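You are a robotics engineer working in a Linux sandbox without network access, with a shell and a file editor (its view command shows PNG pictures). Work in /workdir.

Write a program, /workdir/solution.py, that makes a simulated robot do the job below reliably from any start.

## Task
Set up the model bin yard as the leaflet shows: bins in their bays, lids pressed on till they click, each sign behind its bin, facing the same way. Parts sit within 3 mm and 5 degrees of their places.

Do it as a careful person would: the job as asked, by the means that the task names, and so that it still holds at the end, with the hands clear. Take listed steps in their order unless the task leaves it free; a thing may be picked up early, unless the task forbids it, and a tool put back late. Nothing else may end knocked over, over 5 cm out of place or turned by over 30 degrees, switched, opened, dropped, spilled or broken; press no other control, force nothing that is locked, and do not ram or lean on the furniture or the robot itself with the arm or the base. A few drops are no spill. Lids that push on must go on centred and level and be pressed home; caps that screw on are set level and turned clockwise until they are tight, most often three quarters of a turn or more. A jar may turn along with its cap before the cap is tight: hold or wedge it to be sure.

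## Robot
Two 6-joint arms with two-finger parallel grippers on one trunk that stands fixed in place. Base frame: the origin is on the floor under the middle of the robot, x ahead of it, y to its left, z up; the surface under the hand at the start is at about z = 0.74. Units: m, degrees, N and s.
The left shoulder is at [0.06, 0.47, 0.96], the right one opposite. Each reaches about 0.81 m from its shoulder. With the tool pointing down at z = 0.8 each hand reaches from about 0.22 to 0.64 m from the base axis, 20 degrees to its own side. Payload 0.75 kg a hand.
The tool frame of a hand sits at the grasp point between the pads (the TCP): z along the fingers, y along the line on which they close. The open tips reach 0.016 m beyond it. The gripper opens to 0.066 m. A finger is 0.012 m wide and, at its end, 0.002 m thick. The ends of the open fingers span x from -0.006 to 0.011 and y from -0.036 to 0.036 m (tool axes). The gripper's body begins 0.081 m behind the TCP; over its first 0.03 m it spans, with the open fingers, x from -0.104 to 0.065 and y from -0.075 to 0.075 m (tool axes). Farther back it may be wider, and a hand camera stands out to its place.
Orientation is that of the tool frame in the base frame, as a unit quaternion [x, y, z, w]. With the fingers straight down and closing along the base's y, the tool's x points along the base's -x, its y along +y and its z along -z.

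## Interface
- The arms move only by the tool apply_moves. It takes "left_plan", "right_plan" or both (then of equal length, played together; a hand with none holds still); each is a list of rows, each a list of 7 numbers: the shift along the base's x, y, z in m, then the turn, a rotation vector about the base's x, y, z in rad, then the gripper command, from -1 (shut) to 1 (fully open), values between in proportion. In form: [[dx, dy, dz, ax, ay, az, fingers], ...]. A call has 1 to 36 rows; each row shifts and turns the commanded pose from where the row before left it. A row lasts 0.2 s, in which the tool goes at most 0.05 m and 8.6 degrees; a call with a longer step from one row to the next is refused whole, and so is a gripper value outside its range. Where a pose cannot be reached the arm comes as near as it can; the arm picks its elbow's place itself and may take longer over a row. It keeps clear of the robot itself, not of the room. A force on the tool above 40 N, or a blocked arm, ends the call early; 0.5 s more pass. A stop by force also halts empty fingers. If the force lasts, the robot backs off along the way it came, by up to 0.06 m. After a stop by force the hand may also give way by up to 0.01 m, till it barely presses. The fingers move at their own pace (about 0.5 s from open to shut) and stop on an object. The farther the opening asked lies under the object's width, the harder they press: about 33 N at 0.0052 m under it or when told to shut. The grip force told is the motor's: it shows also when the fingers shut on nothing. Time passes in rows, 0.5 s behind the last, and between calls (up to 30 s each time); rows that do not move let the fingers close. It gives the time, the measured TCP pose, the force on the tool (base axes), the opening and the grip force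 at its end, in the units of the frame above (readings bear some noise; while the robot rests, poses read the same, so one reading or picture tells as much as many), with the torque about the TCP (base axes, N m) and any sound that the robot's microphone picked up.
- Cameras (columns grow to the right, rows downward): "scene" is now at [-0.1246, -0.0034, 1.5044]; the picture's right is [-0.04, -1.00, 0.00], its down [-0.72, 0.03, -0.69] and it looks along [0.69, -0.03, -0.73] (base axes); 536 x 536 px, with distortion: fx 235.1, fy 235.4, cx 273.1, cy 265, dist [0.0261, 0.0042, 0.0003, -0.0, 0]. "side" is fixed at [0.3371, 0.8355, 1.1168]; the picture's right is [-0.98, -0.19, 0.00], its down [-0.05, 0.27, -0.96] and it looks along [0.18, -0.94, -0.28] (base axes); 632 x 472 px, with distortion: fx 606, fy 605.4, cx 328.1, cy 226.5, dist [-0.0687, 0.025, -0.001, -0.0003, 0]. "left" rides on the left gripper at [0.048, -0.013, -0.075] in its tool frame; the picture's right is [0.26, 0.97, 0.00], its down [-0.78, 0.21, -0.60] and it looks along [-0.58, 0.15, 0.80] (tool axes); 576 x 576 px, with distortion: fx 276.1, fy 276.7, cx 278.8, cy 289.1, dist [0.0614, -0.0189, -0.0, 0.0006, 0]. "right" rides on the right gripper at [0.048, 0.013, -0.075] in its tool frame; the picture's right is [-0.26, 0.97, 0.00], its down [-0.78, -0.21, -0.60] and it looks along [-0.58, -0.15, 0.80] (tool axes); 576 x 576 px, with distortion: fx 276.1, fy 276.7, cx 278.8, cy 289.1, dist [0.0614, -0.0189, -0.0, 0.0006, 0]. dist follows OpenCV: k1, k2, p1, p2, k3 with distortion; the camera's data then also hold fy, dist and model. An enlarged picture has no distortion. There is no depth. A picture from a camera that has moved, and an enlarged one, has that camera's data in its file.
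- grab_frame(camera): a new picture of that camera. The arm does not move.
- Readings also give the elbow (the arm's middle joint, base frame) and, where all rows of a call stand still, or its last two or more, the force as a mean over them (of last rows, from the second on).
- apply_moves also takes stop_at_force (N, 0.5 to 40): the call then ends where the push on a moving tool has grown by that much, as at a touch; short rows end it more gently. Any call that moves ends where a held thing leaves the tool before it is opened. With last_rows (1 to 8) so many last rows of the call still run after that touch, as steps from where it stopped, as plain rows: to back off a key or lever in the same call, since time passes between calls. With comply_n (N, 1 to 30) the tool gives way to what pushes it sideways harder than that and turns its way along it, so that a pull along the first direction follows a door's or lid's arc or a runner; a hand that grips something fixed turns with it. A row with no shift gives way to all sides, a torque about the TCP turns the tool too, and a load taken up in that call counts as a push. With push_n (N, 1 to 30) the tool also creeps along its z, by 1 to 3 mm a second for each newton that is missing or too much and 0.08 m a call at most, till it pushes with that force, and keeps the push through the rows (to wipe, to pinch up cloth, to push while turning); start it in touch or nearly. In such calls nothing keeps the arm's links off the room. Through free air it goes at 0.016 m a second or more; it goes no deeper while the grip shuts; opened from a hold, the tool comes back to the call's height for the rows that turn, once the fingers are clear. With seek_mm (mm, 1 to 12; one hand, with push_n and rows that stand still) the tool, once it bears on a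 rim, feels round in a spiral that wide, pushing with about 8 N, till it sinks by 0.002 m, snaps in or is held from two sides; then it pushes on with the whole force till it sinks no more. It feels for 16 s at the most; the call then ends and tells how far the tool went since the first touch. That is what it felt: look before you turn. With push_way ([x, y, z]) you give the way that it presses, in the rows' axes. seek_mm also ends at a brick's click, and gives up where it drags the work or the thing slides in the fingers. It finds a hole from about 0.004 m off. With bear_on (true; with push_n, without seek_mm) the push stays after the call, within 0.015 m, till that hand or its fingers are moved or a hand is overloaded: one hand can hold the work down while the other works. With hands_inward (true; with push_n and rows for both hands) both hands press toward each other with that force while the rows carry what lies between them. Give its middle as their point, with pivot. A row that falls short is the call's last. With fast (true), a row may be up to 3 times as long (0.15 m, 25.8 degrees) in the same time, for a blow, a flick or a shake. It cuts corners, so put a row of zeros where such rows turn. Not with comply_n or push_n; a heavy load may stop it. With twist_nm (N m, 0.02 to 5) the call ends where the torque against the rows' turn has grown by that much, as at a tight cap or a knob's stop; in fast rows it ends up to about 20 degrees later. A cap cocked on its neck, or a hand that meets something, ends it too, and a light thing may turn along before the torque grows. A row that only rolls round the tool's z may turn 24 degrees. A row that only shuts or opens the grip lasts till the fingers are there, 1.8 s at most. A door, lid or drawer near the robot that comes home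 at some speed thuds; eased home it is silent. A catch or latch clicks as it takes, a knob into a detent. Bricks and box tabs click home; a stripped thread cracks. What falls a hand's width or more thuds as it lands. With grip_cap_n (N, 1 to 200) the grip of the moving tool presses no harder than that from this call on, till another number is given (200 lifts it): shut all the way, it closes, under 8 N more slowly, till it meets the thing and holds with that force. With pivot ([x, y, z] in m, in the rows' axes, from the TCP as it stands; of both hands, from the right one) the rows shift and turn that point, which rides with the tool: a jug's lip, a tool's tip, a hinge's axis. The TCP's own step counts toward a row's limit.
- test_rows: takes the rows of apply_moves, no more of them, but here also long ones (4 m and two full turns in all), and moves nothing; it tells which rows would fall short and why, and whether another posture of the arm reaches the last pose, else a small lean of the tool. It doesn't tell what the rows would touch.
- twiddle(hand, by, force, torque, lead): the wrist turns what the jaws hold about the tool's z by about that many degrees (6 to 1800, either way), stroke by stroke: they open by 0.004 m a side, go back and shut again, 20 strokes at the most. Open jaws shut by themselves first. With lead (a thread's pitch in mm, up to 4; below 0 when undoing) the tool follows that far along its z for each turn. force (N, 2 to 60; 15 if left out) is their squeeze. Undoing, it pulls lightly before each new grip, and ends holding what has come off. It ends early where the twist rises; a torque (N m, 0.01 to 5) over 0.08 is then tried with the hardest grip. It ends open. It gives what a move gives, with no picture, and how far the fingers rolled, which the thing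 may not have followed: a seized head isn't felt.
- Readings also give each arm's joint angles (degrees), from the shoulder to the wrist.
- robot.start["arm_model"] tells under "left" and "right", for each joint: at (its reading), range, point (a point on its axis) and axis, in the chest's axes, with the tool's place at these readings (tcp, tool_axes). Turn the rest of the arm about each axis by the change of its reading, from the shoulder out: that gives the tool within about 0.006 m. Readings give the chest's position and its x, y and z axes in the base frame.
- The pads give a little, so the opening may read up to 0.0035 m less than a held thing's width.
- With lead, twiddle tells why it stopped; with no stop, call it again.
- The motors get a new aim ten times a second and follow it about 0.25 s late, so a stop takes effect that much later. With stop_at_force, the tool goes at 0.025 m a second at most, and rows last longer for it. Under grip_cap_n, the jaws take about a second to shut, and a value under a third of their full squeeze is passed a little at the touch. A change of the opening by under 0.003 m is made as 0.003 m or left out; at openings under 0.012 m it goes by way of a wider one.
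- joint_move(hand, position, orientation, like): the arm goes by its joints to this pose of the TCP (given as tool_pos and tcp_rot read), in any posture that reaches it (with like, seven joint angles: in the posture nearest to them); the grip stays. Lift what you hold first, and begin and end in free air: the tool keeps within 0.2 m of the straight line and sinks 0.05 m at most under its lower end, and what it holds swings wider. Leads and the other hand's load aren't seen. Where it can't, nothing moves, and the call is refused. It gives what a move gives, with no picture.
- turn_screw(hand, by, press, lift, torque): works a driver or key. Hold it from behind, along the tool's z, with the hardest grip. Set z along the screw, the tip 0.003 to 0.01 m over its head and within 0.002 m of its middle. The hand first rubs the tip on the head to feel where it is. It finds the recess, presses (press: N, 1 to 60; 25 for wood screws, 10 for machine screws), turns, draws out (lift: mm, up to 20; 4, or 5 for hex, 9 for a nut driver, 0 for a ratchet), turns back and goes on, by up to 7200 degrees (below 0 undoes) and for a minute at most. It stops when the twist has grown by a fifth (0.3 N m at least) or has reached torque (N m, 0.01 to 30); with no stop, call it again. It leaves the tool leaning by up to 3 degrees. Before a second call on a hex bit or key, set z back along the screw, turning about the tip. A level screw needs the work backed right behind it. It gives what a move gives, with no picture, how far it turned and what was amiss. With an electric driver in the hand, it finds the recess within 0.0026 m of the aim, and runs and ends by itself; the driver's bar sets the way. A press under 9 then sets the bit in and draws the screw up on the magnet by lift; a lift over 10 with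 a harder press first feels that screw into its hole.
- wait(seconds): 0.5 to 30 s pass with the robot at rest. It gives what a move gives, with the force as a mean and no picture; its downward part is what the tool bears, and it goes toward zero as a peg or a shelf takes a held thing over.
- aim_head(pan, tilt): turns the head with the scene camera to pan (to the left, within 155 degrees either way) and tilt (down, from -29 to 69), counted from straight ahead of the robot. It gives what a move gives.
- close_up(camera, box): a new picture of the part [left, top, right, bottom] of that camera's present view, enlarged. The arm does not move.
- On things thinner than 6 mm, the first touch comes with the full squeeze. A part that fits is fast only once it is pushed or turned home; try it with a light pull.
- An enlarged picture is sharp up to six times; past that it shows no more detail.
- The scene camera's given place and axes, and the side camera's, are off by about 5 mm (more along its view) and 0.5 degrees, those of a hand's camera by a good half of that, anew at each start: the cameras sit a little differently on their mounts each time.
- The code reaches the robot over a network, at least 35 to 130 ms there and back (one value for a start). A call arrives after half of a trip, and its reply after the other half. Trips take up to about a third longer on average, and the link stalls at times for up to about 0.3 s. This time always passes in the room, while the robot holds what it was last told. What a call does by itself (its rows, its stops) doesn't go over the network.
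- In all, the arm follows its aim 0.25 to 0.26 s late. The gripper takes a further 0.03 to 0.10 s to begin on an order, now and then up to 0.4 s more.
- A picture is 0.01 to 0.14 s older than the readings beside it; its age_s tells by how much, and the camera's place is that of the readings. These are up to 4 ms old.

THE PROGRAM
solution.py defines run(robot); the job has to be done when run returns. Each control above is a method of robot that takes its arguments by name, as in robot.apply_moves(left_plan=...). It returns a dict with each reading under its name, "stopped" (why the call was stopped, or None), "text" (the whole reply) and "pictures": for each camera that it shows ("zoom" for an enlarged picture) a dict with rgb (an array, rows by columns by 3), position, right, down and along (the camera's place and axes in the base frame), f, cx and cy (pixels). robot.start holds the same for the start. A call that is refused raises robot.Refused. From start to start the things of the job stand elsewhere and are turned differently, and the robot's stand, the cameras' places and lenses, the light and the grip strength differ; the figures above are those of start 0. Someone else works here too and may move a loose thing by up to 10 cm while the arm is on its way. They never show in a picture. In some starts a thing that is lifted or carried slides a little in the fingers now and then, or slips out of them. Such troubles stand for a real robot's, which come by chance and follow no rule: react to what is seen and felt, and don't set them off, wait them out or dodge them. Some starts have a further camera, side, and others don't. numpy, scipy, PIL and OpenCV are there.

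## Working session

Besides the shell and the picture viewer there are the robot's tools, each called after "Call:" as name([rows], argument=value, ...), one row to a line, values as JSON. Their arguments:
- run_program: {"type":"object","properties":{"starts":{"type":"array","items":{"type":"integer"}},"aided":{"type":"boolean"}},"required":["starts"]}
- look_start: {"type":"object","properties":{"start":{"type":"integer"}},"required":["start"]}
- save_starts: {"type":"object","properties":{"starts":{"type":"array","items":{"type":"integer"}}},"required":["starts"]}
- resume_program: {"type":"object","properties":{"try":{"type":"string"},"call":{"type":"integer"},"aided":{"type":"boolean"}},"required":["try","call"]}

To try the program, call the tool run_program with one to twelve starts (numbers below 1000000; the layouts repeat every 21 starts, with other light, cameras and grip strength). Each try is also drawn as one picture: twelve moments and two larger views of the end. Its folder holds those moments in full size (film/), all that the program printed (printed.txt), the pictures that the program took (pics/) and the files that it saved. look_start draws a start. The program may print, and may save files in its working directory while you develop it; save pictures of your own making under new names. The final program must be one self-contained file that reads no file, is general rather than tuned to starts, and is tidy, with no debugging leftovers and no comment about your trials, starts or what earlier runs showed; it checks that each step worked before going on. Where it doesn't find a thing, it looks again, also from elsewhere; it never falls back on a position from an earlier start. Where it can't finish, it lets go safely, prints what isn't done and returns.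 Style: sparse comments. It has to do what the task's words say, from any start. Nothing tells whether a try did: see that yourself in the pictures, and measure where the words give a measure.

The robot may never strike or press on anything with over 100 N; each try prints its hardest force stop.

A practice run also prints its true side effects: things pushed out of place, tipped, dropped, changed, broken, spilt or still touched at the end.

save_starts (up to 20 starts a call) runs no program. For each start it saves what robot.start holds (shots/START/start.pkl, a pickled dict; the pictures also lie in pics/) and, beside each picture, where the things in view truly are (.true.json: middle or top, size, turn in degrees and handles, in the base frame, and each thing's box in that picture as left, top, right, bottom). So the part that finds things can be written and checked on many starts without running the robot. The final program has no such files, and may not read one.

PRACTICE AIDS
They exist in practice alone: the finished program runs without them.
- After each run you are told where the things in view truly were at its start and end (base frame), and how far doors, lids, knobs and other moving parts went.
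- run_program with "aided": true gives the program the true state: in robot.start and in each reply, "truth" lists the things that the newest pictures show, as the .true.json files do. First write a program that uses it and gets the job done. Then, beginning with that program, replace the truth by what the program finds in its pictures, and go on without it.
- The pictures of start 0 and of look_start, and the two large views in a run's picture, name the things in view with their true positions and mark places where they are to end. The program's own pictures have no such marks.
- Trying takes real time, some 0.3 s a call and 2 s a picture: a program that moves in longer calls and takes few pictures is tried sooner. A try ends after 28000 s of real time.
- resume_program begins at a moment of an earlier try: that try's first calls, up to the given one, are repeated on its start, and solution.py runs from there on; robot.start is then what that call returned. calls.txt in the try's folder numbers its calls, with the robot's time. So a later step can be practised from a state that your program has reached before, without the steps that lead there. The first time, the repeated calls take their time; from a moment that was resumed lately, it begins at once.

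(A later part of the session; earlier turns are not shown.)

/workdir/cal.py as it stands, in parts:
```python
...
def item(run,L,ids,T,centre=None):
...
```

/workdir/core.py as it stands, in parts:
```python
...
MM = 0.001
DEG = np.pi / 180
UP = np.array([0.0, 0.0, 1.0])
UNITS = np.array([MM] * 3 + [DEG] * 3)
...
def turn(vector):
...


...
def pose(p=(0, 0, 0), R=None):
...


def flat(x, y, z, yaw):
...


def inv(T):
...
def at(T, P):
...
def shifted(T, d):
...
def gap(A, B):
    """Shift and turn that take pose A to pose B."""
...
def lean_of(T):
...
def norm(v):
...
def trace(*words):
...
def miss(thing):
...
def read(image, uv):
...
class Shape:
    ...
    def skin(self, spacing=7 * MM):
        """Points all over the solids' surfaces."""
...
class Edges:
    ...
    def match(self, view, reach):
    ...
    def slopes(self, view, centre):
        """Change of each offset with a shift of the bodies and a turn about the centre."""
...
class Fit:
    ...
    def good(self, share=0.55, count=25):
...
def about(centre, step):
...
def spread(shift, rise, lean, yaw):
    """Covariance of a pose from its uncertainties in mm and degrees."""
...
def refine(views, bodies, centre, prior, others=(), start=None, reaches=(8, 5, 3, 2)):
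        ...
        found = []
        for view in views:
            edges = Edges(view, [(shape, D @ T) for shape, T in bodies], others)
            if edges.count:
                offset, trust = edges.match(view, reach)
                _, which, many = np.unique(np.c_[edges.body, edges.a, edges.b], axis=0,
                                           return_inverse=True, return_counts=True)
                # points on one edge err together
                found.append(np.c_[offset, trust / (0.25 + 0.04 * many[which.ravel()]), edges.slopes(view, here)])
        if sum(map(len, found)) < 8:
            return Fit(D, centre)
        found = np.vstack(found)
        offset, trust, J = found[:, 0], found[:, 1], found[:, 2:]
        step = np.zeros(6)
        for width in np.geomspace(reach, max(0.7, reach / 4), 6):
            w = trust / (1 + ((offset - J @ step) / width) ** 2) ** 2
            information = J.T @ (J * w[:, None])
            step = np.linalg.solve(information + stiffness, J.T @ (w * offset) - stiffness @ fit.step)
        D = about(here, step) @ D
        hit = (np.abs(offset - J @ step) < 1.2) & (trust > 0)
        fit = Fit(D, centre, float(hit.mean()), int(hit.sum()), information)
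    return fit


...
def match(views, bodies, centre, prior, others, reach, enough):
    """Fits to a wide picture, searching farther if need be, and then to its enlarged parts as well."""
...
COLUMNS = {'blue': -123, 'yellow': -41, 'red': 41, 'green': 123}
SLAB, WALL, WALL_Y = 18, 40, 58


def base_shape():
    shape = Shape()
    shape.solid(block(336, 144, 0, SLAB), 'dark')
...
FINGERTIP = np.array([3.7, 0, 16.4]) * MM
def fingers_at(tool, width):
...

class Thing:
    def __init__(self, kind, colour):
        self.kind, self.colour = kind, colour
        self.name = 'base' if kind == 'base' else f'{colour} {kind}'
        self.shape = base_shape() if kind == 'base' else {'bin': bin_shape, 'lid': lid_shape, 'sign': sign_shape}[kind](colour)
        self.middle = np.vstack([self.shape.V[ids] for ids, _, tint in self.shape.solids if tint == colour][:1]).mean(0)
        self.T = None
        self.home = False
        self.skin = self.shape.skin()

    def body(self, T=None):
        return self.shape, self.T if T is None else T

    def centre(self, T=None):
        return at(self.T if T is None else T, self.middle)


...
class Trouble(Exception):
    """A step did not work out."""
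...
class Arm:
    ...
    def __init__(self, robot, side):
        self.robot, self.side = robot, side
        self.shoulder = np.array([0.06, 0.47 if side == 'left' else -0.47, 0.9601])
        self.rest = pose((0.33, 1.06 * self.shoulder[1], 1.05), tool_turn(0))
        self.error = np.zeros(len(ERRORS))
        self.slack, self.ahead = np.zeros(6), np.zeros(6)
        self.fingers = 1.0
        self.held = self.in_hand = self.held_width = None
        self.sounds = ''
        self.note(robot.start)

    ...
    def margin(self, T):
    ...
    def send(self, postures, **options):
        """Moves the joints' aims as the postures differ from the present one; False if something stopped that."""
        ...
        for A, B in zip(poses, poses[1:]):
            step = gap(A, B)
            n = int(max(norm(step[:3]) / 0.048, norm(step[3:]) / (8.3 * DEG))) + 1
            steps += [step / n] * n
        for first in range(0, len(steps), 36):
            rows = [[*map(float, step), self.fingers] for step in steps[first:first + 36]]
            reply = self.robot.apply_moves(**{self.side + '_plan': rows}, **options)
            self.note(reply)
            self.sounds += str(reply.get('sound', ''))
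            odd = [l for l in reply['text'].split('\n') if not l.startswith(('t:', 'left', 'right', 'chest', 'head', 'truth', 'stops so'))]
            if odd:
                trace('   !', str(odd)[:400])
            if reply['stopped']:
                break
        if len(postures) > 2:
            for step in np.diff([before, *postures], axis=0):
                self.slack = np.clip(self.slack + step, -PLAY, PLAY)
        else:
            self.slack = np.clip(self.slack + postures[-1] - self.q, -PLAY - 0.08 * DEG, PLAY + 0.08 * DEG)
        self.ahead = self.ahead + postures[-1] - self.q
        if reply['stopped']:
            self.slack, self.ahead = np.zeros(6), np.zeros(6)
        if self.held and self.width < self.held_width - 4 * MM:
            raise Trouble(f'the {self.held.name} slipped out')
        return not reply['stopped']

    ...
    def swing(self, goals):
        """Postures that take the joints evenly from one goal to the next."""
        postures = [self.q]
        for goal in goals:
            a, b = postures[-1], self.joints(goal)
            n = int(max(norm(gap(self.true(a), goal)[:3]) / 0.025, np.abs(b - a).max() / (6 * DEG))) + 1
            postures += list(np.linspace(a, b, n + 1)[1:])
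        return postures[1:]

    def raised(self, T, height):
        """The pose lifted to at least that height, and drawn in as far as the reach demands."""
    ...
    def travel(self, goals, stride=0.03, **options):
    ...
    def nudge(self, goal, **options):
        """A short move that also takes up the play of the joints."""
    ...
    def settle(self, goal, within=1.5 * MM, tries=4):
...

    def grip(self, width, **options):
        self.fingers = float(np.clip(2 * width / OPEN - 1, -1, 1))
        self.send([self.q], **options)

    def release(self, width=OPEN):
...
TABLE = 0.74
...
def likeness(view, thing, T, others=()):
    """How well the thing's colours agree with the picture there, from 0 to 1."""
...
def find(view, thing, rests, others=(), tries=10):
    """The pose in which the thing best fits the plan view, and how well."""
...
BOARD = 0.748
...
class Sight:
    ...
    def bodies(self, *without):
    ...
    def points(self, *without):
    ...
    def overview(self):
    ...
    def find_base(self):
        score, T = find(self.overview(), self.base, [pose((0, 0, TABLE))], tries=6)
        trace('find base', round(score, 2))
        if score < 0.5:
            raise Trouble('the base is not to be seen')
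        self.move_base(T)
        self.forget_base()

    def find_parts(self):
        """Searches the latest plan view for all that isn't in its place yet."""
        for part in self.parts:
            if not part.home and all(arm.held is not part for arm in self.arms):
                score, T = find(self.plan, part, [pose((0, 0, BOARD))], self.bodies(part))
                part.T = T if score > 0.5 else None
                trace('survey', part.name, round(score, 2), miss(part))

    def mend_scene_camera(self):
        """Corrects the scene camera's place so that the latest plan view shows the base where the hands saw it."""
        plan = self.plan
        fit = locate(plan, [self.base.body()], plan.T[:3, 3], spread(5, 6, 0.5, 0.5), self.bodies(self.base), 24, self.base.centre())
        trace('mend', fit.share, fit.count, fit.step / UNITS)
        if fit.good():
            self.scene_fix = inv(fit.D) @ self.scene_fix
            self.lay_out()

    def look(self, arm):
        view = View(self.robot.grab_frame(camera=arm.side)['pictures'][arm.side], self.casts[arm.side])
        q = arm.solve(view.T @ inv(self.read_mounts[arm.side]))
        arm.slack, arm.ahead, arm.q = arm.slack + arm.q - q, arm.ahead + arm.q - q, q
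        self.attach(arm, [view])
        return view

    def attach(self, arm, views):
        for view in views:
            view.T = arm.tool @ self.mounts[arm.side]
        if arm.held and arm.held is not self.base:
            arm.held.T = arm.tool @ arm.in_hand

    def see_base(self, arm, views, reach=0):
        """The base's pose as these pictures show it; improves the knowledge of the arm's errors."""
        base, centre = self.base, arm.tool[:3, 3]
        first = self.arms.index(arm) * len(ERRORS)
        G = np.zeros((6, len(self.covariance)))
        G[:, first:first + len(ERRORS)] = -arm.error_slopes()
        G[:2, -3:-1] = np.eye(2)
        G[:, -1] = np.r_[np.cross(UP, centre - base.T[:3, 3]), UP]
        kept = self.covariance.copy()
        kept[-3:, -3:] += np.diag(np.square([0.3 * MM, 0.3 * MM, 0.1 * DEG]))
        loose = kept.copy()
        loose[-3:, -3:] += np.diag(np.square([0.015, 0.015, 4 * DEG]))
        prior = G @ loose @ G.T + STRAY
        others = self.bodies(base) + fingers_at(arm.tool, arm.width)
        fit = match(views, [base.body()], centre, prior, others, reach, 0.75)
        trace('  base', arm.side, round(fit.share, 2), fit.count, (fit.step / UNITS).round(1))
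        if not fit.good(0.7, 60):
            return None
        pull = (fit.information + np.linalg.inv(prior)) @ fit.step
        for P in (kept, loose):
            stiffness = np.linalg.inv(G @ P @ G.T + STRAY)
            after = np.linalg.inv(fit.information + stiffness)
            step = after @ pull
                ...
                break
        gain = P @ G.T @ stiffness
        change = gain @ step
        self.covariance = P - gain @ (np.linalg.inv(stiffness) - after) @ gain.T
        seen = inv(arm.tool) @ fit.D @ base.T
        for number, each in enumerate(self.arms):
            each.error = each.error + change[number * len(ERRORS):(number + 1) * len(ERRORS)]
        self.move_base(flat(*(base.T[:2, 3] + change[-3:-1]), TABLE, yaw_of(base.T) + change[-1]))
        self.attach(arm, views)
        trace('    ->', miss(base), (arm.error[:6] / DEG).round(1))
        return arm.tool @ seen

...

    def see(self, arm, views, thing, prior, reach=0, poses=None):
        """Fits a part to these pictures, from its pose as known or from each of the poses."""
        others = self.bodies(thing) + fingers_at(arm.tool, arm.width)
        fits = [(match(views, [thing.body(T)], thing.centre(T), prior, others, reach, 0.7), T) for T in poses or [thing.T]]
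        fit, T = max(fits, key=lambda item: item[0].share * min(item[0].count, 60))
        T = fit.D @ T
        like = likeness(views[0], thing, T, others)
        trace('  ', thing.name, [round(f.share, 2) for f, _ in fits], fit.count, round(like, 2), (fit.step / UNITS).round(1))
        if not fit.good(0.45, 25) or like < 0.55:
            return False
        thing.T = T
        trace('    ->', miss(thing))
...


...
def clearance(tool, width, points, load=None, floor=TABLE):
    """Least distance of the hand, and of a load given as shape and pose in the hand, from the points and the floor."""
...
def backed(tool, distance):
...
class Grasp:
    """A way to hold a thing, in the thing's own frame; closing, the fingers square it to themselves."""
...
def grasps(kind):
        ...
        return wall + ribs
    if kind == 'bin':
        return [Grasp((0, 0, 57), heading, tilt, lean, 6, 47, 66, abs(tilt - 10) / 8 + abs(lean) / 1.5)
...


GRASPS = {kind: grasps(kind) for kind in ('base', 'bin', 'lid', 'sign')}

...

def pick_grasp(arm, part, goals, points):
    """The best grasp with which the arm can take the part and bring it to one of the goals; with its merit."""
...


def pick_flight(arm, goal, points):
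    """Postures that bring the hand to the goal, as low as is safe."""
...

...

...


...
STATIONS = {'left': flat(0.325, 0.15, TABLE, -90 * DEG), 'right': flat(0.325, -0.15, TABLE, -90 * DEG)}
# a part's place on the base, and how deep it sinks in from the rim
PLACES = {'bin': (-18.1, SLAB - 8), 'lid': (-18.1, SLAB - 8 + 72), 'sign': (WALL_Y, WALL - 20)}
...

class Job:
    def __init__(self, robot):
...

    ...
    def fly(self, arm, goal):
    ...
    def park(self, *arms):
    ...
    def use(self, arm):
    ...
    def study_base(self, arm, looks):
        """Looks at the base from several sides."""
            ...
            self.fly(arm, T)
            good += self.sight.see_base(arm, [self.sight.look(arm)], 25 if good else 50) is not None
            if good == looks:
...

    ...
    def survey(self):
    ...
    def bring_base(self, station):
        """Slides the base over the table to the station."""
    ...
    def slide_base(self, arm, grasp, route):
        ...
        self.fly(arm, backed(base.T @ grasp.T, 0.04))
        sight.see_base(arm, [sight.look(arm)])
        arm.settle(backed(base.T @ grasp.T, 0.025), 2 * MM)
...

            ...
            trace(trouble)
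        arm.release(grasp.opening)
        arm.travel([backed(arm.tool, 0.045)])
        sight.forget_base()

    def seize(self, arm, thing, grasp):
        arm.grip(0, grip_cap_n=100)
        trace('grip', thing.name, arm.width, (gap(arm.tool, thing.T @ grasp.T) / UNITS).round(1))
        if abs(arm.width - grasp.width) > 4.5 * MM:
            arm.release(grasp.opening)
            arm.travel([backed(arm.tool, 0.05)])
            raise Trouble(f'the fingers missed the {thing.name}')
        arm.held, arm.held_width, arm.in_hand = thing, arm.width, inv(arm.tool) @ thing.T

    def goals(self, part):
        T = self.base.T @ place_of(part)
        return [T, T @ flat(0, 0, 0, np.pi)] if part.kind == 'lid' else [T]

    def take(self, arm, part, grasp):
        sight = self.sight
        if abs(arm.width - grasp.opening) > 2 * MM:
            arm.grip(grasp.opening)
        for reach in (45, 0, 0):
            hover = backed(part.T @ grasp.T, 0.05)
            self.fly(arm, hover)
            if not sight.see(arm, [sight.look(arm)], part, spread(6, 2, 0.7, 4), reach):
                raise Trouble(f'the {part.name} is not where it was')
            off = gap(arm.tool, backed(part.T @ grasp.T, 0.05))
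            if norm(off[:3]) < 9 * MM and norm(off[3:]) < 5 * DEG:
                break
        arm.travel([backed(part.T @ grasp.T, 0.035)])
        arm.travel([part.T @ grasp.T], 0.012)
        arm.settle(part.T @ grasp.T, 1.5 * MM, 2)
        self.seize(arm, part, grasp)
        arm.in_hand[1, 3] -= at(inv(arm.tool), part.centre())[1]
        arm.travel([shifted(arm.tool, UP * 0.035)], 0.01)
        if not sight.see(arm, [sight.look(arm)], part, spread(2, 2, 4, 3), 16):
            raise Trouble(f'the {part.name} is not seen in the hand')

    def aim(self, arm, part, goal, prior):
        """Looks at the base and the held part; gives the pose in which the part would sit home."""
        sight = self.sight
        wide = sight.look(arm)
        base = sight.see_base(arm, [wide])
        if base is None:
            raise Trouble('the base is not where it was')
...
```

```bash
cd /workdir && python3 - <<'EOF'
# ---- fit tolerance
s=open('src/c_fit.py').read()
s=s.replace("found.append(np.c_[offset, trust / (0.25 + 0.04 * many[which.ravel()]), edges.slopes(view, here)])",
"""trust = trust / (0.25 + 0.04 * many[which.ravel()])
                found.append(np.c_[offset, trust, np.maximum(1.2, 0.5 * MM * view.f[0] / edges.depth), edges.slopes(view, here)])""")
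s=s.replace("offset, trust, J = found[:, 0], found[:, 1], found[:, 2:]","offset, trust, allowed, J = found[:, 0], found[:, 1], found[:, 2], found[:, 3:]")
s=s.replace("hit = (np.abs(offset - J @ step) < 1.2) & (trust > 0)","hit = (np.abs(offset - J @ step) < allowed) & (trust > 0)")
open('src/c_fit.py','w').write(s)

# ---- parts: rests
s=open('src/d_parts.py').read()
a=s.index("class Thing:")
s=s[:a]+'''SHAPES = {'base': lambda colour: base_shape(), 'bin': bin_shape, 'lid': lid_shape, 'sign': sign_shape}
# the ways down, in its own frame, with which a thing can lie on the table; standing comes first
DOWNS = {'base': [-UP], 'bin': [-UP, (1, 0, 0), (-1, 0, 0), (0, 1, 0), (0, -1, 0), UP],
         'lid': [-UP, (1, 0, 0), (0, 1, 0), UP, (0, 1, 1)], 'sign': [-UP, (0, 1, 0), (0, -1, 0), (1, 0, 0), (-1, 0, 0)]}


class Thing:
    def __init__(self, kind, colour):
        self.kind, self.colour = kind, colour
        self.name = 'base' if kind == 'base' else f'{colour} {kind}'
        self.shape = SHAPES[kind](colour)
        self.middle = next(self.shape.V[ids] for ids, _, tint in self.shape.solids if tint == colour).mean(0)
        self.skin = self.shape.skin()
        self.rests = [self.rest(down) for down in DOWNS[kind]]
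        self.T = None
        self.home = self.clicked = False

    def rest(self, down):
        """Its pose when it lies that way on a floor at height 0."""
        planes = ConvexHull(self.shape.V).equations
        face = planes[np.argmax(planes[:, :3] @ down / -(planes @ [*self.middle, 1]))]
        R = Rotation.align_vectors([-UP], [face[:3]])[0].as_matrix()
        return pose(-face[3] * UP - R @ self.middle * [1, 1, 0], R)

    def body(self, T=None):
        return self.shape, self.T if T is None else T

    def centre(self, T=None):
        return at(self.T if T is None else T, self.middle)

    def foot(self, T=None):
        return at(self.T if T is None else T, self.shape.V)[:, 2].min()
'''
s=s.replace("SLAB, WALL, WALL_Y = 18, 40, 58\n","""SLAB, WALL, WALL_Y = 18, 40, 58
# how deep a part sinks in from the rim, and its y and z on the base then
DEPTHS = {'bin': 9 * MM, 'lid': 4 * MM, 'sign': 20 * MM}
PLACES = {'bin': (-18.1, 9), 'lid': (-18.1, 81), 'sign': (WALL_Y, 20)}
""")
s+='''
    def places(self, base):
        """The poses in which it is at home on a base in that pose."""
        T = base @ pose(np.array([COLUMNS[self.colour], *PLACES[self.kind]]) * MM)
        return [T, T @ flat(0, 0, 0, np.pi)] if self.kind == 'lid' else [T]

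    def place(self, base):
        return min(self.places(base), key=lambda T: norm(gap(T, self.T)[3:]))

    def seated(self, base, lean=4 * DEG):
        off = gap(self.place(base), self.T)
        return norm(off[:2]) < 3.5 * MM and abs(off[2]) < 2.7 * MM and norm(off[3:5]) < lean and abs(off[5]) < 5 * DEG
'''
open('src/d_parts.py','w').write(s)

# ---- arm
s=open('src/e_arm.py').read()
s=s.replace("self.sounds = ''","self.heard = ''").replace("self.sounds += str(reply.get('sound', ''))","self.heard += str(reply.get('heard', ''))")
s=s.replace("/ 0.025, np.abs(b - a).max() / (6 * DEG))","/ 0.032, np.abs(b - a).max() / (7.5 * DEG))")
s=s.replace("""        if self.held and self.width < self.held_width - 4 * MM:
            raise Trouble(f'the {self.held.name} slipped out')
""","""        if self.held and (self.width < self.held_width - 6 * MM or 'left the tool' in str(reply['stopped'])):
            lost, self.held = self.held, None
            raise Trouble(f'the {lost.name} slipped out')
""")
s=s.replace('''    def grip(self''','''    def push(self, newtons, **options):
        self.send([self.q] * 6, push_n=newtons, push_way=[0, 0, -1], **options)
        self.slack = np.zeros(6)

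    def grip(self''')
open('src/e_arm.py','w').write(s)

# ---- planning
s=open('src/h_plan.py').read()
a=s.index("    if kind == 'bin':"); b=s.index("GRASPS = {")
s=s[:a]+'''    # the steep tilts serve to right what has fallen over
    steep = [-135, -120, -90, -60, -52, -45, 45, 52, 60, 90, 120, 135]
    if kind == 'bin':
        across = [Grasp((0, 0, 57 - max(0, abs(tilt) - 35) / 8), heading, tilt, lean, 6, 47, 66, abs(tilt - 10) / 8 + abs(lean) / 1.5)
                  for heading in (90, -90) for tilt in [*tilts, *steep] for lean in (0, -4, 4, -8, 8, -12, 12, -16, 16)]
        return across + [Grasp((0, 0, 42), heading, tilt, 0, 6, 48, 66, 12 + abs(tilt) / 8)
                         for heading in (0, 180) for tilt in steep if abs(tilt) > 50]
    if kind == 'lid':
        bar = [Grasp((0, 0, 17.5 + abs(tilt) / 20), heading, tilt, lean, 4, *((29, 44) if heading % 180 else (11, 28)),
                     abs(tilt) / 6 + abs(lean))
               for heading in (0, 90, 180, 270) for tilt in tilts for lean in (0, -6, 6)]
        return bar + [Grasp((0, 0, 9), heading, tilt, 0, 3, 53, 66, 20)
                      for heading in (0, 90, 180, 270) for tilt in [*steep, 180]]
    return [Grasp((0, 0, 107), heading, tilt, lean, 6 if abs(tilt) < 45 else 1, 45, 62,
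                  abs(tilt - 15) / 6 + abs(lean) + 6 * (heading < 0))
            for heading in (90, -90) for tilt in [*tilts, *steep] for lean in (0, -5, 5)]


'''+s[b:]
a=s.index("def pick_grasp("); b=s.index("def pick_flight(")
s=s[:a]+'''def reach_for(arm, tool, rise):
    """The joints' leeway in degrees around a pose in which the hand takes or leaves a part."""
    if tool[2, 2] > -np.cos(62 * DEG):
        return -1
    return min(arm.margin(T) for T in (tool, backed(tool, 0.05), shifted(tool, UP * rise))) / DEG


def pick_grasp(arm, part, goals, points):
    """Merit, grasp and goal of the best way for the arm to take the part to one of the goals."""
    options = []
    for grasp in GRASPS[part.kind]:
        here = reach_for(arm, part.T @ grasp.T, 0.03)
        for goal in goals if here > 1.5 else ():
            there = reach_for(arm, goal @ inv(grasp.in_hand), 0.045)
            if there > 3:
                options.append((min(here, 6) + min(there, 12) / 2 - grasp.cost - norm(gap(part.T, goal)[3:]), grasp, goal))
    best, rooms = (-np.inf, None, None), {}
    for merit, grasp, goal in sorted(options, key=lambda option: -option[0]):
        if merit + 12 < best[0]:
            break
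        if grasp not in rooms:
            tool, floor = part.T @ grasp.T, min(part.foot(), BOARD)
            rooms[grasp] = min(clearance(T, grasp.opening, points, floor=floor)
                               for T in (tool, backed(tool, 0.025), backed(tool, 0.05), shifted(tool, UP * 0.03)))
        if rooms[grasp] > 0.5 * MM:
            room = min(rooms[grasp], clearance(goal @ inv(grasp.in_hand), grasp.width + 0.01, points)) / MM
            merit += min(room, 12) - 4 * max(0, 4 - room)
            if room > 0.5 and merit > best[0]:
                best = merit, grasp, goal
    return best


'''+s[b:]
open('src/h_plan.py','w').write(s)

# ---- sight
s=open('src/g_sight.py').read()
a=s.index("    def find_parts(self)"); b=s.index("    def mend_scene_camera")
s=s[:a]+'''    def find_part(self, view, part):
        """Searches the view for the part, first standing and then lying."""
        others = self.bodies(part)
        best = (0, None)
        for rests in (part.rests[:1], part.rests[1:]):
            if best[0] < 0.7:
                best = max(best, find(view, part, [shifted(T, UP * BOARD) for T in rests], others), key=lambda item: item[0])
        part.T = best[1] if best[0] > 0.5 else None
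        trace('survey', part.name, round(best[0], 2), miss(part))

    def find_parts(self):
        """Checks the parts against the latest plan view, and searches for those that are gone."""
        held = [arm.held for arm in self.arms]
        for part in self.parts:
            if part.T is not None and part not in held:
                like = likeness(self.plan, part, part.T, self.bodies(part))
                trace('check', part.name, round(like, 2))
                if like < (0.3 if part.home else 0.6):
                    part.T, part.home = None, False
        for part in self.parts:
            if part.T is None:
                self.find_part(self.plan, part)

'''+s[b:]
s=s.replace("find(self.overview(), self.base, [pose((0, 0, TABLE))], tries=6)","find(self.overview(), self.base, [pose((0, 0, TABLE))], self.bodies(self.base), 6)")
a=s.index("    def see(self, arm")
s=s[:a]+'''    def see(self, arm, view, part, prior, reach=0, poses=None):
        """Fits a part to the hand's picture, from its pose as known or from each of the poses in turn."""
        others = self.bodies(part) + fingers_at(arm.tool, arm.width)
        best = (0, None)
        for T in poses or [part.T]:
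            fit = match([view], [part.body(T)], part.centre(T), prior, others, reach, 0.6)
            like = likeness(view, part, fit.D @ T, others)
            trace('  ', part.name, round(fit.share, 2), fit.count, round(like, 2), (fit.step / UNITS).round(1))
            if fit.good(0.5, 25) and like > 0.55 and fit.share > best[0]:
                best = fit.share, fit.D @ T
            if best[0] > 0.66:
                break
        if best[0]:
            part.T = best[1]
            trace('    ->', miss(part))
            if arm.held is part:
                arm.in_hand = inv(arm.tool) @ part.T
        return best[0] > 0

    def see_held(self, arm, view, prior):
        """Fits the held part, which may have swung between the fingertips."""
        part, tool = arm.held, arm.tool
        poses = [about(at(tool, FINGERTIP), np.r_[0, 0, 0, tool[:3, 1] * angle * DEG]) @ part.T for angle in (0, -10, 10, -22, 22)]
        if not self.see(arm, view, part, prior) and not self.see(arm, view, part, spread(5, 5, 6, 4), 30, poses):
            raise Trouble(f'the {part.name} is not seen in the hand')
'''
s=s.replace("def see_base(self, arm, views, reach=0):","def see_base(self, arm, view, reach=0):").replace("match(views, [base.body()]","match([view], [base.body()]").replace("self.attach(arm, views)","self.attach(arm, view)").replace("self.attach(arm, [view])","self.attach(arm, view)")
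s=s.replace('''    def attach(self, arm, views):
        for view in views:
            view.T = arm.tool @ self.mounts[arm.side]
''','''    def attach(self, arm, view):
        view.T = arm.tool @ self.mounts[arm.side]
''')
s=s.replace("as these pictures show it","as the hand's picture shows it")
open('src/g_sight.py','w').write(s)

s=open('src/i_job.py').read()
s=s.replace("[self.sight.look(arm)]","self.sight.look(arm)").replace("[sight.look(arm)]","sight.look(arm)")
a=s.index("# a part's place on the base"); b=s.index("class Job:")
s=s[:a]+"\n\n"+s[b:]
a=s.index("    def seize(")
s=s[:a]+'''    def seize(self, arm, thing, grasp):
        arm.grip(0, grip_cap_n=100)
        trace('grip', thing.name, arm.width, (gap(arm.tool, thing.T @ grasp.T) / UNITS).round(1))
        if abs(arm.width - grasp.width) > 4.5 * MM:
            self.let_go(arm, grasp.opening)
            raise Trouble(f'the fingers missed the {thing.name}')
        arm.held, arm.held_width, arm.in_hand = thing, arm.width, inv(arm.tool) @ thing.T

    def let_go(self, arm, opening):
        arm.release(opening)
        arm.travel([backed(arm.tool, 0.05)])

    def approach(self, arm, part, grasp):
        """Hovers before the part and looks at it; False if it lies otherwise than the grasp was planned for."""
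        sight, planned = self.sight, part.T
        if abs(arm.width - grasp.opening) > 2 * MM:
            arm.grip(grasp.opening)
        for reach in (40, 0, 0):
            self.fly(arm, backed(part.T @ grasp.T, 0.05))
            view = sight.look(arm)
            if not sight.see(arm, view, part, spread(6, 3, 0.7, 4), reach) and not sight.see(arm, view, part, spread(12, 8, 8, 10), 70):
                part.T = None
                raise Trouble(f'the {part.name} is not where it was')
            change = gap(planned, part.T)
            if norm(change[:3]) > 0.018 or norm(change[3:]) > 10 * DEG or arm.margin(part.T @ grasp.T) < 0:
                return False
            off = gap(arm.tool, backed(part.T @ grasp.T, 0.05))
            if norm(off[:3]) < 9 * MM and norm(off[3:]) < 5 * DEG:
                break
        return True

    def clasp(self, arm, part, grasp):
        arm.travel([backed(part.T @ grasp.T, 0.035)])
        arm.travel([part.T @ grasp.T], 0.012)
        arm.settle(part.T @ grasp.T, 1.5 * MM, 2)
        self.seize(arm, part, grasp)
        arm.in_hand[1, 3] -= at(inv(arm.tool), part.centre())[1]

    def lift(self, arm):
        arm.travel([shifted(arm.tool, UP * 0.033)], 0.011)
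        self.sight.see_held(arm, self.sight.look(arm), spread(2, 2, 4, 3))

    def aim(self, arm, prior):
        """Looks at the base and at the held part; gives the base's pose as seen."""
        sight = self.sight
        view = sight.look(arm)
        base = sight.see_base(arm, view)
        if base is None and (base := sight.see_base(arm, view, 50)) is None:
            raise Trouble('the base is not where it was')
        sight.see_held(arm, view, prior)
        return base

    def line_up(self, arm, part):
        """Brings the held part just over its place, and gives that place."""
        goal = part.place(self.aim(arm, spread(2, 2, 3, 2)))
        for _ in range(4):
            above = shifted(goal, UP * (DEPTHS[part.kind] + 0.005)) @ inv(arm.in_hand)
            if arm.margin(above) < 0:
                raise Trouble(f'the place of the {part.name} is out of reach')
            arm.settle(above, 0.7 * MM, 2)
            before = shifted(goal, UP * (DEPTHS[part.kind] + 0.005)) @ inv(arm.in_hand)
            goal = part.place(self.aim(arm, spread(1, 1, 1, 1)))
            off = gap(part.T, goal)
            trace('above', (off / UNITS).round(1))
            if norm(off[:2]) < 2.2 * MM and norm(off[3:]) < 1.5 * DEG:
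                break
        return goal

    def lower(self, arm, goal, depth):
        """Lowers the held part into its place; False if it stays up on the rim."""
        heights = [depth - 0.003, *np.arange(depth - 0.011, 0.004, -0.008), 0]
        for height in heights:
            arm.nudge(shifted(goal, UP * height) @ inv(arm.in_hand))
            short = gap(goal, arm.tool @ arm.in_hand)[2] - height
            trace('down', round(height / MM), (gap(goal, arm.tool @ arm.in_hand) / UNITS).round(1), arm.force)
            if short > 4.5 * MM:
                return False
        return short < 0.7 * depth

    def press(self, arm, lid):
        for newtons in (16, 22, 28):
            if 'snap' not in arm.heard:
                arm.push(newtons)
                trace('pressed', newtons, arm.heard, (gap(lid.place(self.base.T), arm.tool @ arm.in_hand) / UNITS).round(1), arm.force)
        lid.clicked = 'snap' in arm.heard

    def put(self, arm, part, goal):
        depth = DEPTHS[part.kind]
        self.fly(arm, shifted(goal, UP * (depth + 0.022)) @ inv(arm.in_hand))
        for _ in range(4):
            goal = self.line_up(arm, part)
            arm.heard = ''
            if not self.lower(arm, goal, depth):
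                arm.push(7, seek_mm=3)
                trace('sought', (gap(goal, arm.tool @ arm.in_hand) / UNITS).round(1), arm.force)
            if part.kind == 'lid':
                if gap(goal, arm.tool @ arm.in_hand)[2] < 3 * MM:
                    self.press(arm, part)
                if part.clicked:
                    break
            else:
                base = self.aim(arm, spread(1.5, 1.5, 2, 1))
                trace('seen', (gap(part.place(base), part.T) / UNITS).round(1))
                if part.seated(base, 7 * DEG):
                    break
            arm.travel([shifted(arm.tool, UP * (depth + 0.012 - gap(goal, arm.tool @ arm.in_hand)[2]))], 0.008)
        else:
            raise Trouble(f'the {part.name} does not go in')
        part.T = arm.tool @ arm.in_hand
        self.let_go(arm, arm.held_width + 0.012)
        view = self.sight.look(arm)
        self.sight.see_base(arm, view)
        if not self.sight.see(arm, view, part, spread(2, 2, 2, 2)):
            raise Trouble(f'the {part.name} is not seen in its place')
        self.judge(part)
        trace('PLACED', part.name, part.home, (gap(part.place(self.base.T), part.T) / UNITS).round(1))

    def judge(self, part):
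        part.home = part.seated(self.base.T) and (part.clicked or part.kind != 'lid')
        if part.home:
            part.T = part.place(self.base.T)

    def worker(self, todo):
        """The arm to go on with; the base is brought to it."""
        def effort(arm):
            off = gap(self.base.T, STATIONS[arm.side])
            ready = norm(off[:2]) < 0.035 and abs(off[5]) < 12 * DEG
            return min(norm(part.centre() - arm.shoulder) for part in todo) - 0.14 * ready, ready

        arm = min(self.arms, key=effort)
        if not effort(arm)[1]:
            self.bring_base(STATIONS[arm.side])
            self.study_base(arm, 3)
        return arm

    def step(self, todo):
        """Takes one of the parts a step nearer to its place."""
        arm = self.worker(todo)
        self.use(arm)
        plans = [(*pick_grasp(arm, part, part.places(self.base.T), self.sight.points(part)), part) for part in todo]
        merit, grasp, goal, part = max(plans, key=lambda plan: plan[0])
        if not grasp:
            raise Trouble(f'the {part.name} cannot be taken')
        trace('TAKE', part.name, round(merit), grasp.T[:3, 2], grasp.width)
        if self.approach(arm, part, grasp):
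            self.clasp(arm, part, grasp)
            self.lift(arm)
            self.put(arm, part, goal)

    def missing(self):
        """The parts of the first step that isn't done."""
        left = [part for part in self.parts if not part.home]
        return [part for part in left if part.kind == left[0].kind]

    def recover(self):
        for arm in self.arms:
            if arm.held:
                raise SystemError('still holding')
            if arm.tool[2, 3] < 0.95:
                arm.release(max(arm.width, 0.03))
                arm.travel([arm.raised(arm.tool, arm.tool[2, 3] + 0.05)])

    def work(self):
        for _ in range(4):
            try:
                self.recover()
                self.survey()
                while todo := self.missing():
                    seen = [part for part in todo if part.T is not None]
                    if not seen:
                        raise Trouble(f'the {todo[0].name} is not to be seen')
                    self.step(seen)
                break
            except Trouble as trouble:
                print(trouble)
                trace('TROUBLE', trouble)
        self.park(*self.arms)


def run(robot):
    Job(robot).work()
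'''
s=s.replace("            before = shifted(goal, UP * (DEPTHS[part.kind] + 0.005)) @ inv(arm.in_hand)\n","")
s=s.replace("        arm.release(grasp.opening)\n        arm.travel([backed(arm.tool, 0.045)])\n","        self.let_go(arm, grasp.opening)\n")
open('src/i_job.py','w').write(s)
EOF
cat > t/result.py <<'EOF'
import devlog,sys,numpy as np,glob,re
from core import *
for d in sorted(sum((glob.glob(f'/workdir/runs/{r}*') for r in sys.argv[1:]),[])):
    tr=open(d+'/trace.txt').read()
    print(d.split('/')[-1],'placed',len(re.findall(r'PLACED.*True',tr)),'sought',tr.count('sought'),'pressed',re.findall(r'pressed (\d+) (\w*)',tr),re.findall(r'.*(?:TROUBLE|CRASH|cpu).*',tr))
EOF
./py - <<'EOF'
from core import *
np.set_printoptions(precision=3,suppress=True)
for k in('bin','lid','sign'):
    t=Thing(k,'red'); print(k,len(GRASPS[k]),[(np.degrees(lean_of(T)).round(),(t.centre(T)*1e3).round()[2],round(t.foot(T)*1e3,1)) for T in t.rests])
EOF
```

```text
bin 542 [(np.float64(0.0), np.float64(51.0), np.float64(0.0)), (np.float64(91.0), np.float64(25.0), np.float64(0.0)), (np.float64(91.0), np.float64(25.0), np.float64(0.0)), (np.float64(85.0), np.float64(32.0), np.float64(-0.0)), (np.float64(86.0), np.float64(24.0), np.float64(0.0)), (np.float64(180.0), np.float64(25.0), np.float64(0.0))]
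lid 256 [(np.float64(0.0), np.float64(8.0), np.float64(0.0)), (np.float64(90.0), np.float64(26.0), np.float64(0.0)), (np.float64(90.0), np.float64(28.0), np.float64(0.0)), (np.float64(180.0), np.float64(16.0), np.float64(0.0)), (np.float64(151.0), np.float64(16.0), np.float64(-0.0))]
sign 174 [(np.float64(0.0), np.float64(107.0), np.float64(0.0)), (np.float64(90.0), np.float64(6.0), np.float64(0.0)), (np.float64(90.0), np.float64(6.0), np.float64(0.0)), (np.float64(90.0), np.float64(23.0), np.float64(0.0)), (np.float64(90.0), np.float64(23.0), np.float64(0.0))]
```

```bash
cd /workdir && ls && wc -l src/*.py && cat build.py && cat solution.py && cat devlog.py
```

```text
__pycache__
build.py
cal.py
core.py
dbg.py
devlog.py
explib.py
frload.py
kin.py
mont.py
pics
py
runs
shots
solution.py
src
start0
t
truthlib.py
   93 src/a_geom.py
  257 src/b_vision.py
  116 src/c_fit.py
  129 src/d_parts.py
  187 src/e_arm.py
  115 src/f_find.py
  200 src/g_sight.py
  222 src/h_plan.py
  290 src/i_job.py
 1609 total
import glob,sys
src=''.join(open(f).read() for f in sorted(glob.glob('/workdir/src/*.py')))
open('/workdir/core.py','w').write(src)
import sys; sys.path.insert(0,'/workdir')
import devlog
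def run(robot):
    devlog.launch(robot)
import pickle, glob, sys, cv2, numpy as np, time
def pack(r):
    r=dict(r)
    if r.get('pictures'):
        r['pictures']={k:{**p,'rgb':cv2.imencode('.png',np.asarray(p['rgb']))[1]} for k,p in r['pictures'].items()}
    return r
def unpack(r):
    r=dict(r)
    if r.get('pictures'):
        r['pictures']={k:{**p,'rgb':cv2.imdecode(p['rgb'],-1)} for k,p in r['pictures'].items()}
    return r
class Proxy:
    def __init__(s,robot):
        s.r=robot; s.start=robot.start; s.Refused=robot.Refused; s.calls=[('start',{},pack(robot.start))]
        s.truth={}; s.keep(robot.start); s.t=0
    def keep(s,r):
        t=r.get('truth')
        if t:
            for x in (t['things'] if isinstance(t,dict) else t): s.truth[x['name']]=dict(x,call=len(s.calls)-1)
        s.t=r.get('t',getattr(s,'t',0))
    def __getattr__(s,name):
        def call(**k):
            try: r=getattr(s.r,name)(**k)
            except s.Refused as e:
                s.calls.append((name,k,{'refused':str(e)})); raise
            p=pack(r)
            if name not in('grab_frame','close_up'): p.pop('pictures',None)
            s.calls.append((name,k,p)); s.keep(r); return r
        return call
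    def save(s): pickle.dump(s.calls,open('calls.pkl','wb'))
class End(BaseException): pass
class Replay:
    class Refused(Exception): pass
    def __init__(s,run):
        s.dir=glob.glob(f'/workdir/runs/{run}*')[0]
        s.calls=pickle.load(open(s.dir+'/calls.pkl','rb')); s.start=unpack(s.calls[0][2]); s.i=0
    def __getattr__(s,name):
        def call(**k):
            s.i+=1
            if s.i>=len(s.calls): raise End('log ends')
            n,kk,r=s.calls[s.i]
            if n!=name: raise End(f'call {s.i}: {name} but log has {n}')
            if 'refused' in r: raise s.Refused(r['refused'])
            return unpack(r)
        return call
def launch(robot,entry='run',extra=''):
    src=''.join(open(f).read() for f in sorted(glob.glob('/workdir/src/*.py')))+extra
    open('core_used.py','w').write(src)
    p=Proxy(robot); f=open('trace.txt','w')
    def trace(*a): print(f'[{len(p.calls)-1} {p.t:.0f}s]',*a,file=f,flush=True)
    ns={'__name__':'core','trace':trace}
    exec(compile(src,'core_used.py','exec'),ns)
    ns['trace']=trace; ns['miss']=lambda th: miss(p,th,ns); ns['PROXY']=p
    np.set_printoptions(precision=3,suppress=True,linewidth=200)
    try: ns[entry](p)
    except Exception:
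        import traceback; trace('CRASH',traceback.format_exc()[-900:]); print('CRASH, see trace')
    finally: p.save(); trace('cpu',round(time.process_time()))

COL=('blue','yellow','red','green')
NAMES={'base':'bin yard base',**{f'{c} bin':f'{c} model bin' for c in COL},**{f'{c} lid':f'{c} bin lid' for c in COL},
 'blue sign':'apple core sign','yellow sign':'cracked cup sign','red sign':'light bulb sign','green sign':'bottle sign'}
def miss(p,th,ns):
    tr=p.truth.get(NAMES[th.name])
    if tr is None or th.T is None: return ''
    c=ns['at'](th.T,(th.shape.V.min(0)+th.shape.V.max(0))/2); y=(np.degrees(ns['yaw_of'](th.T))-tr['yaw']+180)%360-180
    if th.kind=='lid': y=(y+90)%180-90
    return f"err{((c-tr['centre'])*1e3).round(1)} yaw {y:.1f} tilt {np.degrees(ns['lean_of'](th.T)):.1f}/{tr['tilt']}"+('' if tr['call']>=len(p.calls)-3 else ' (old)')
```

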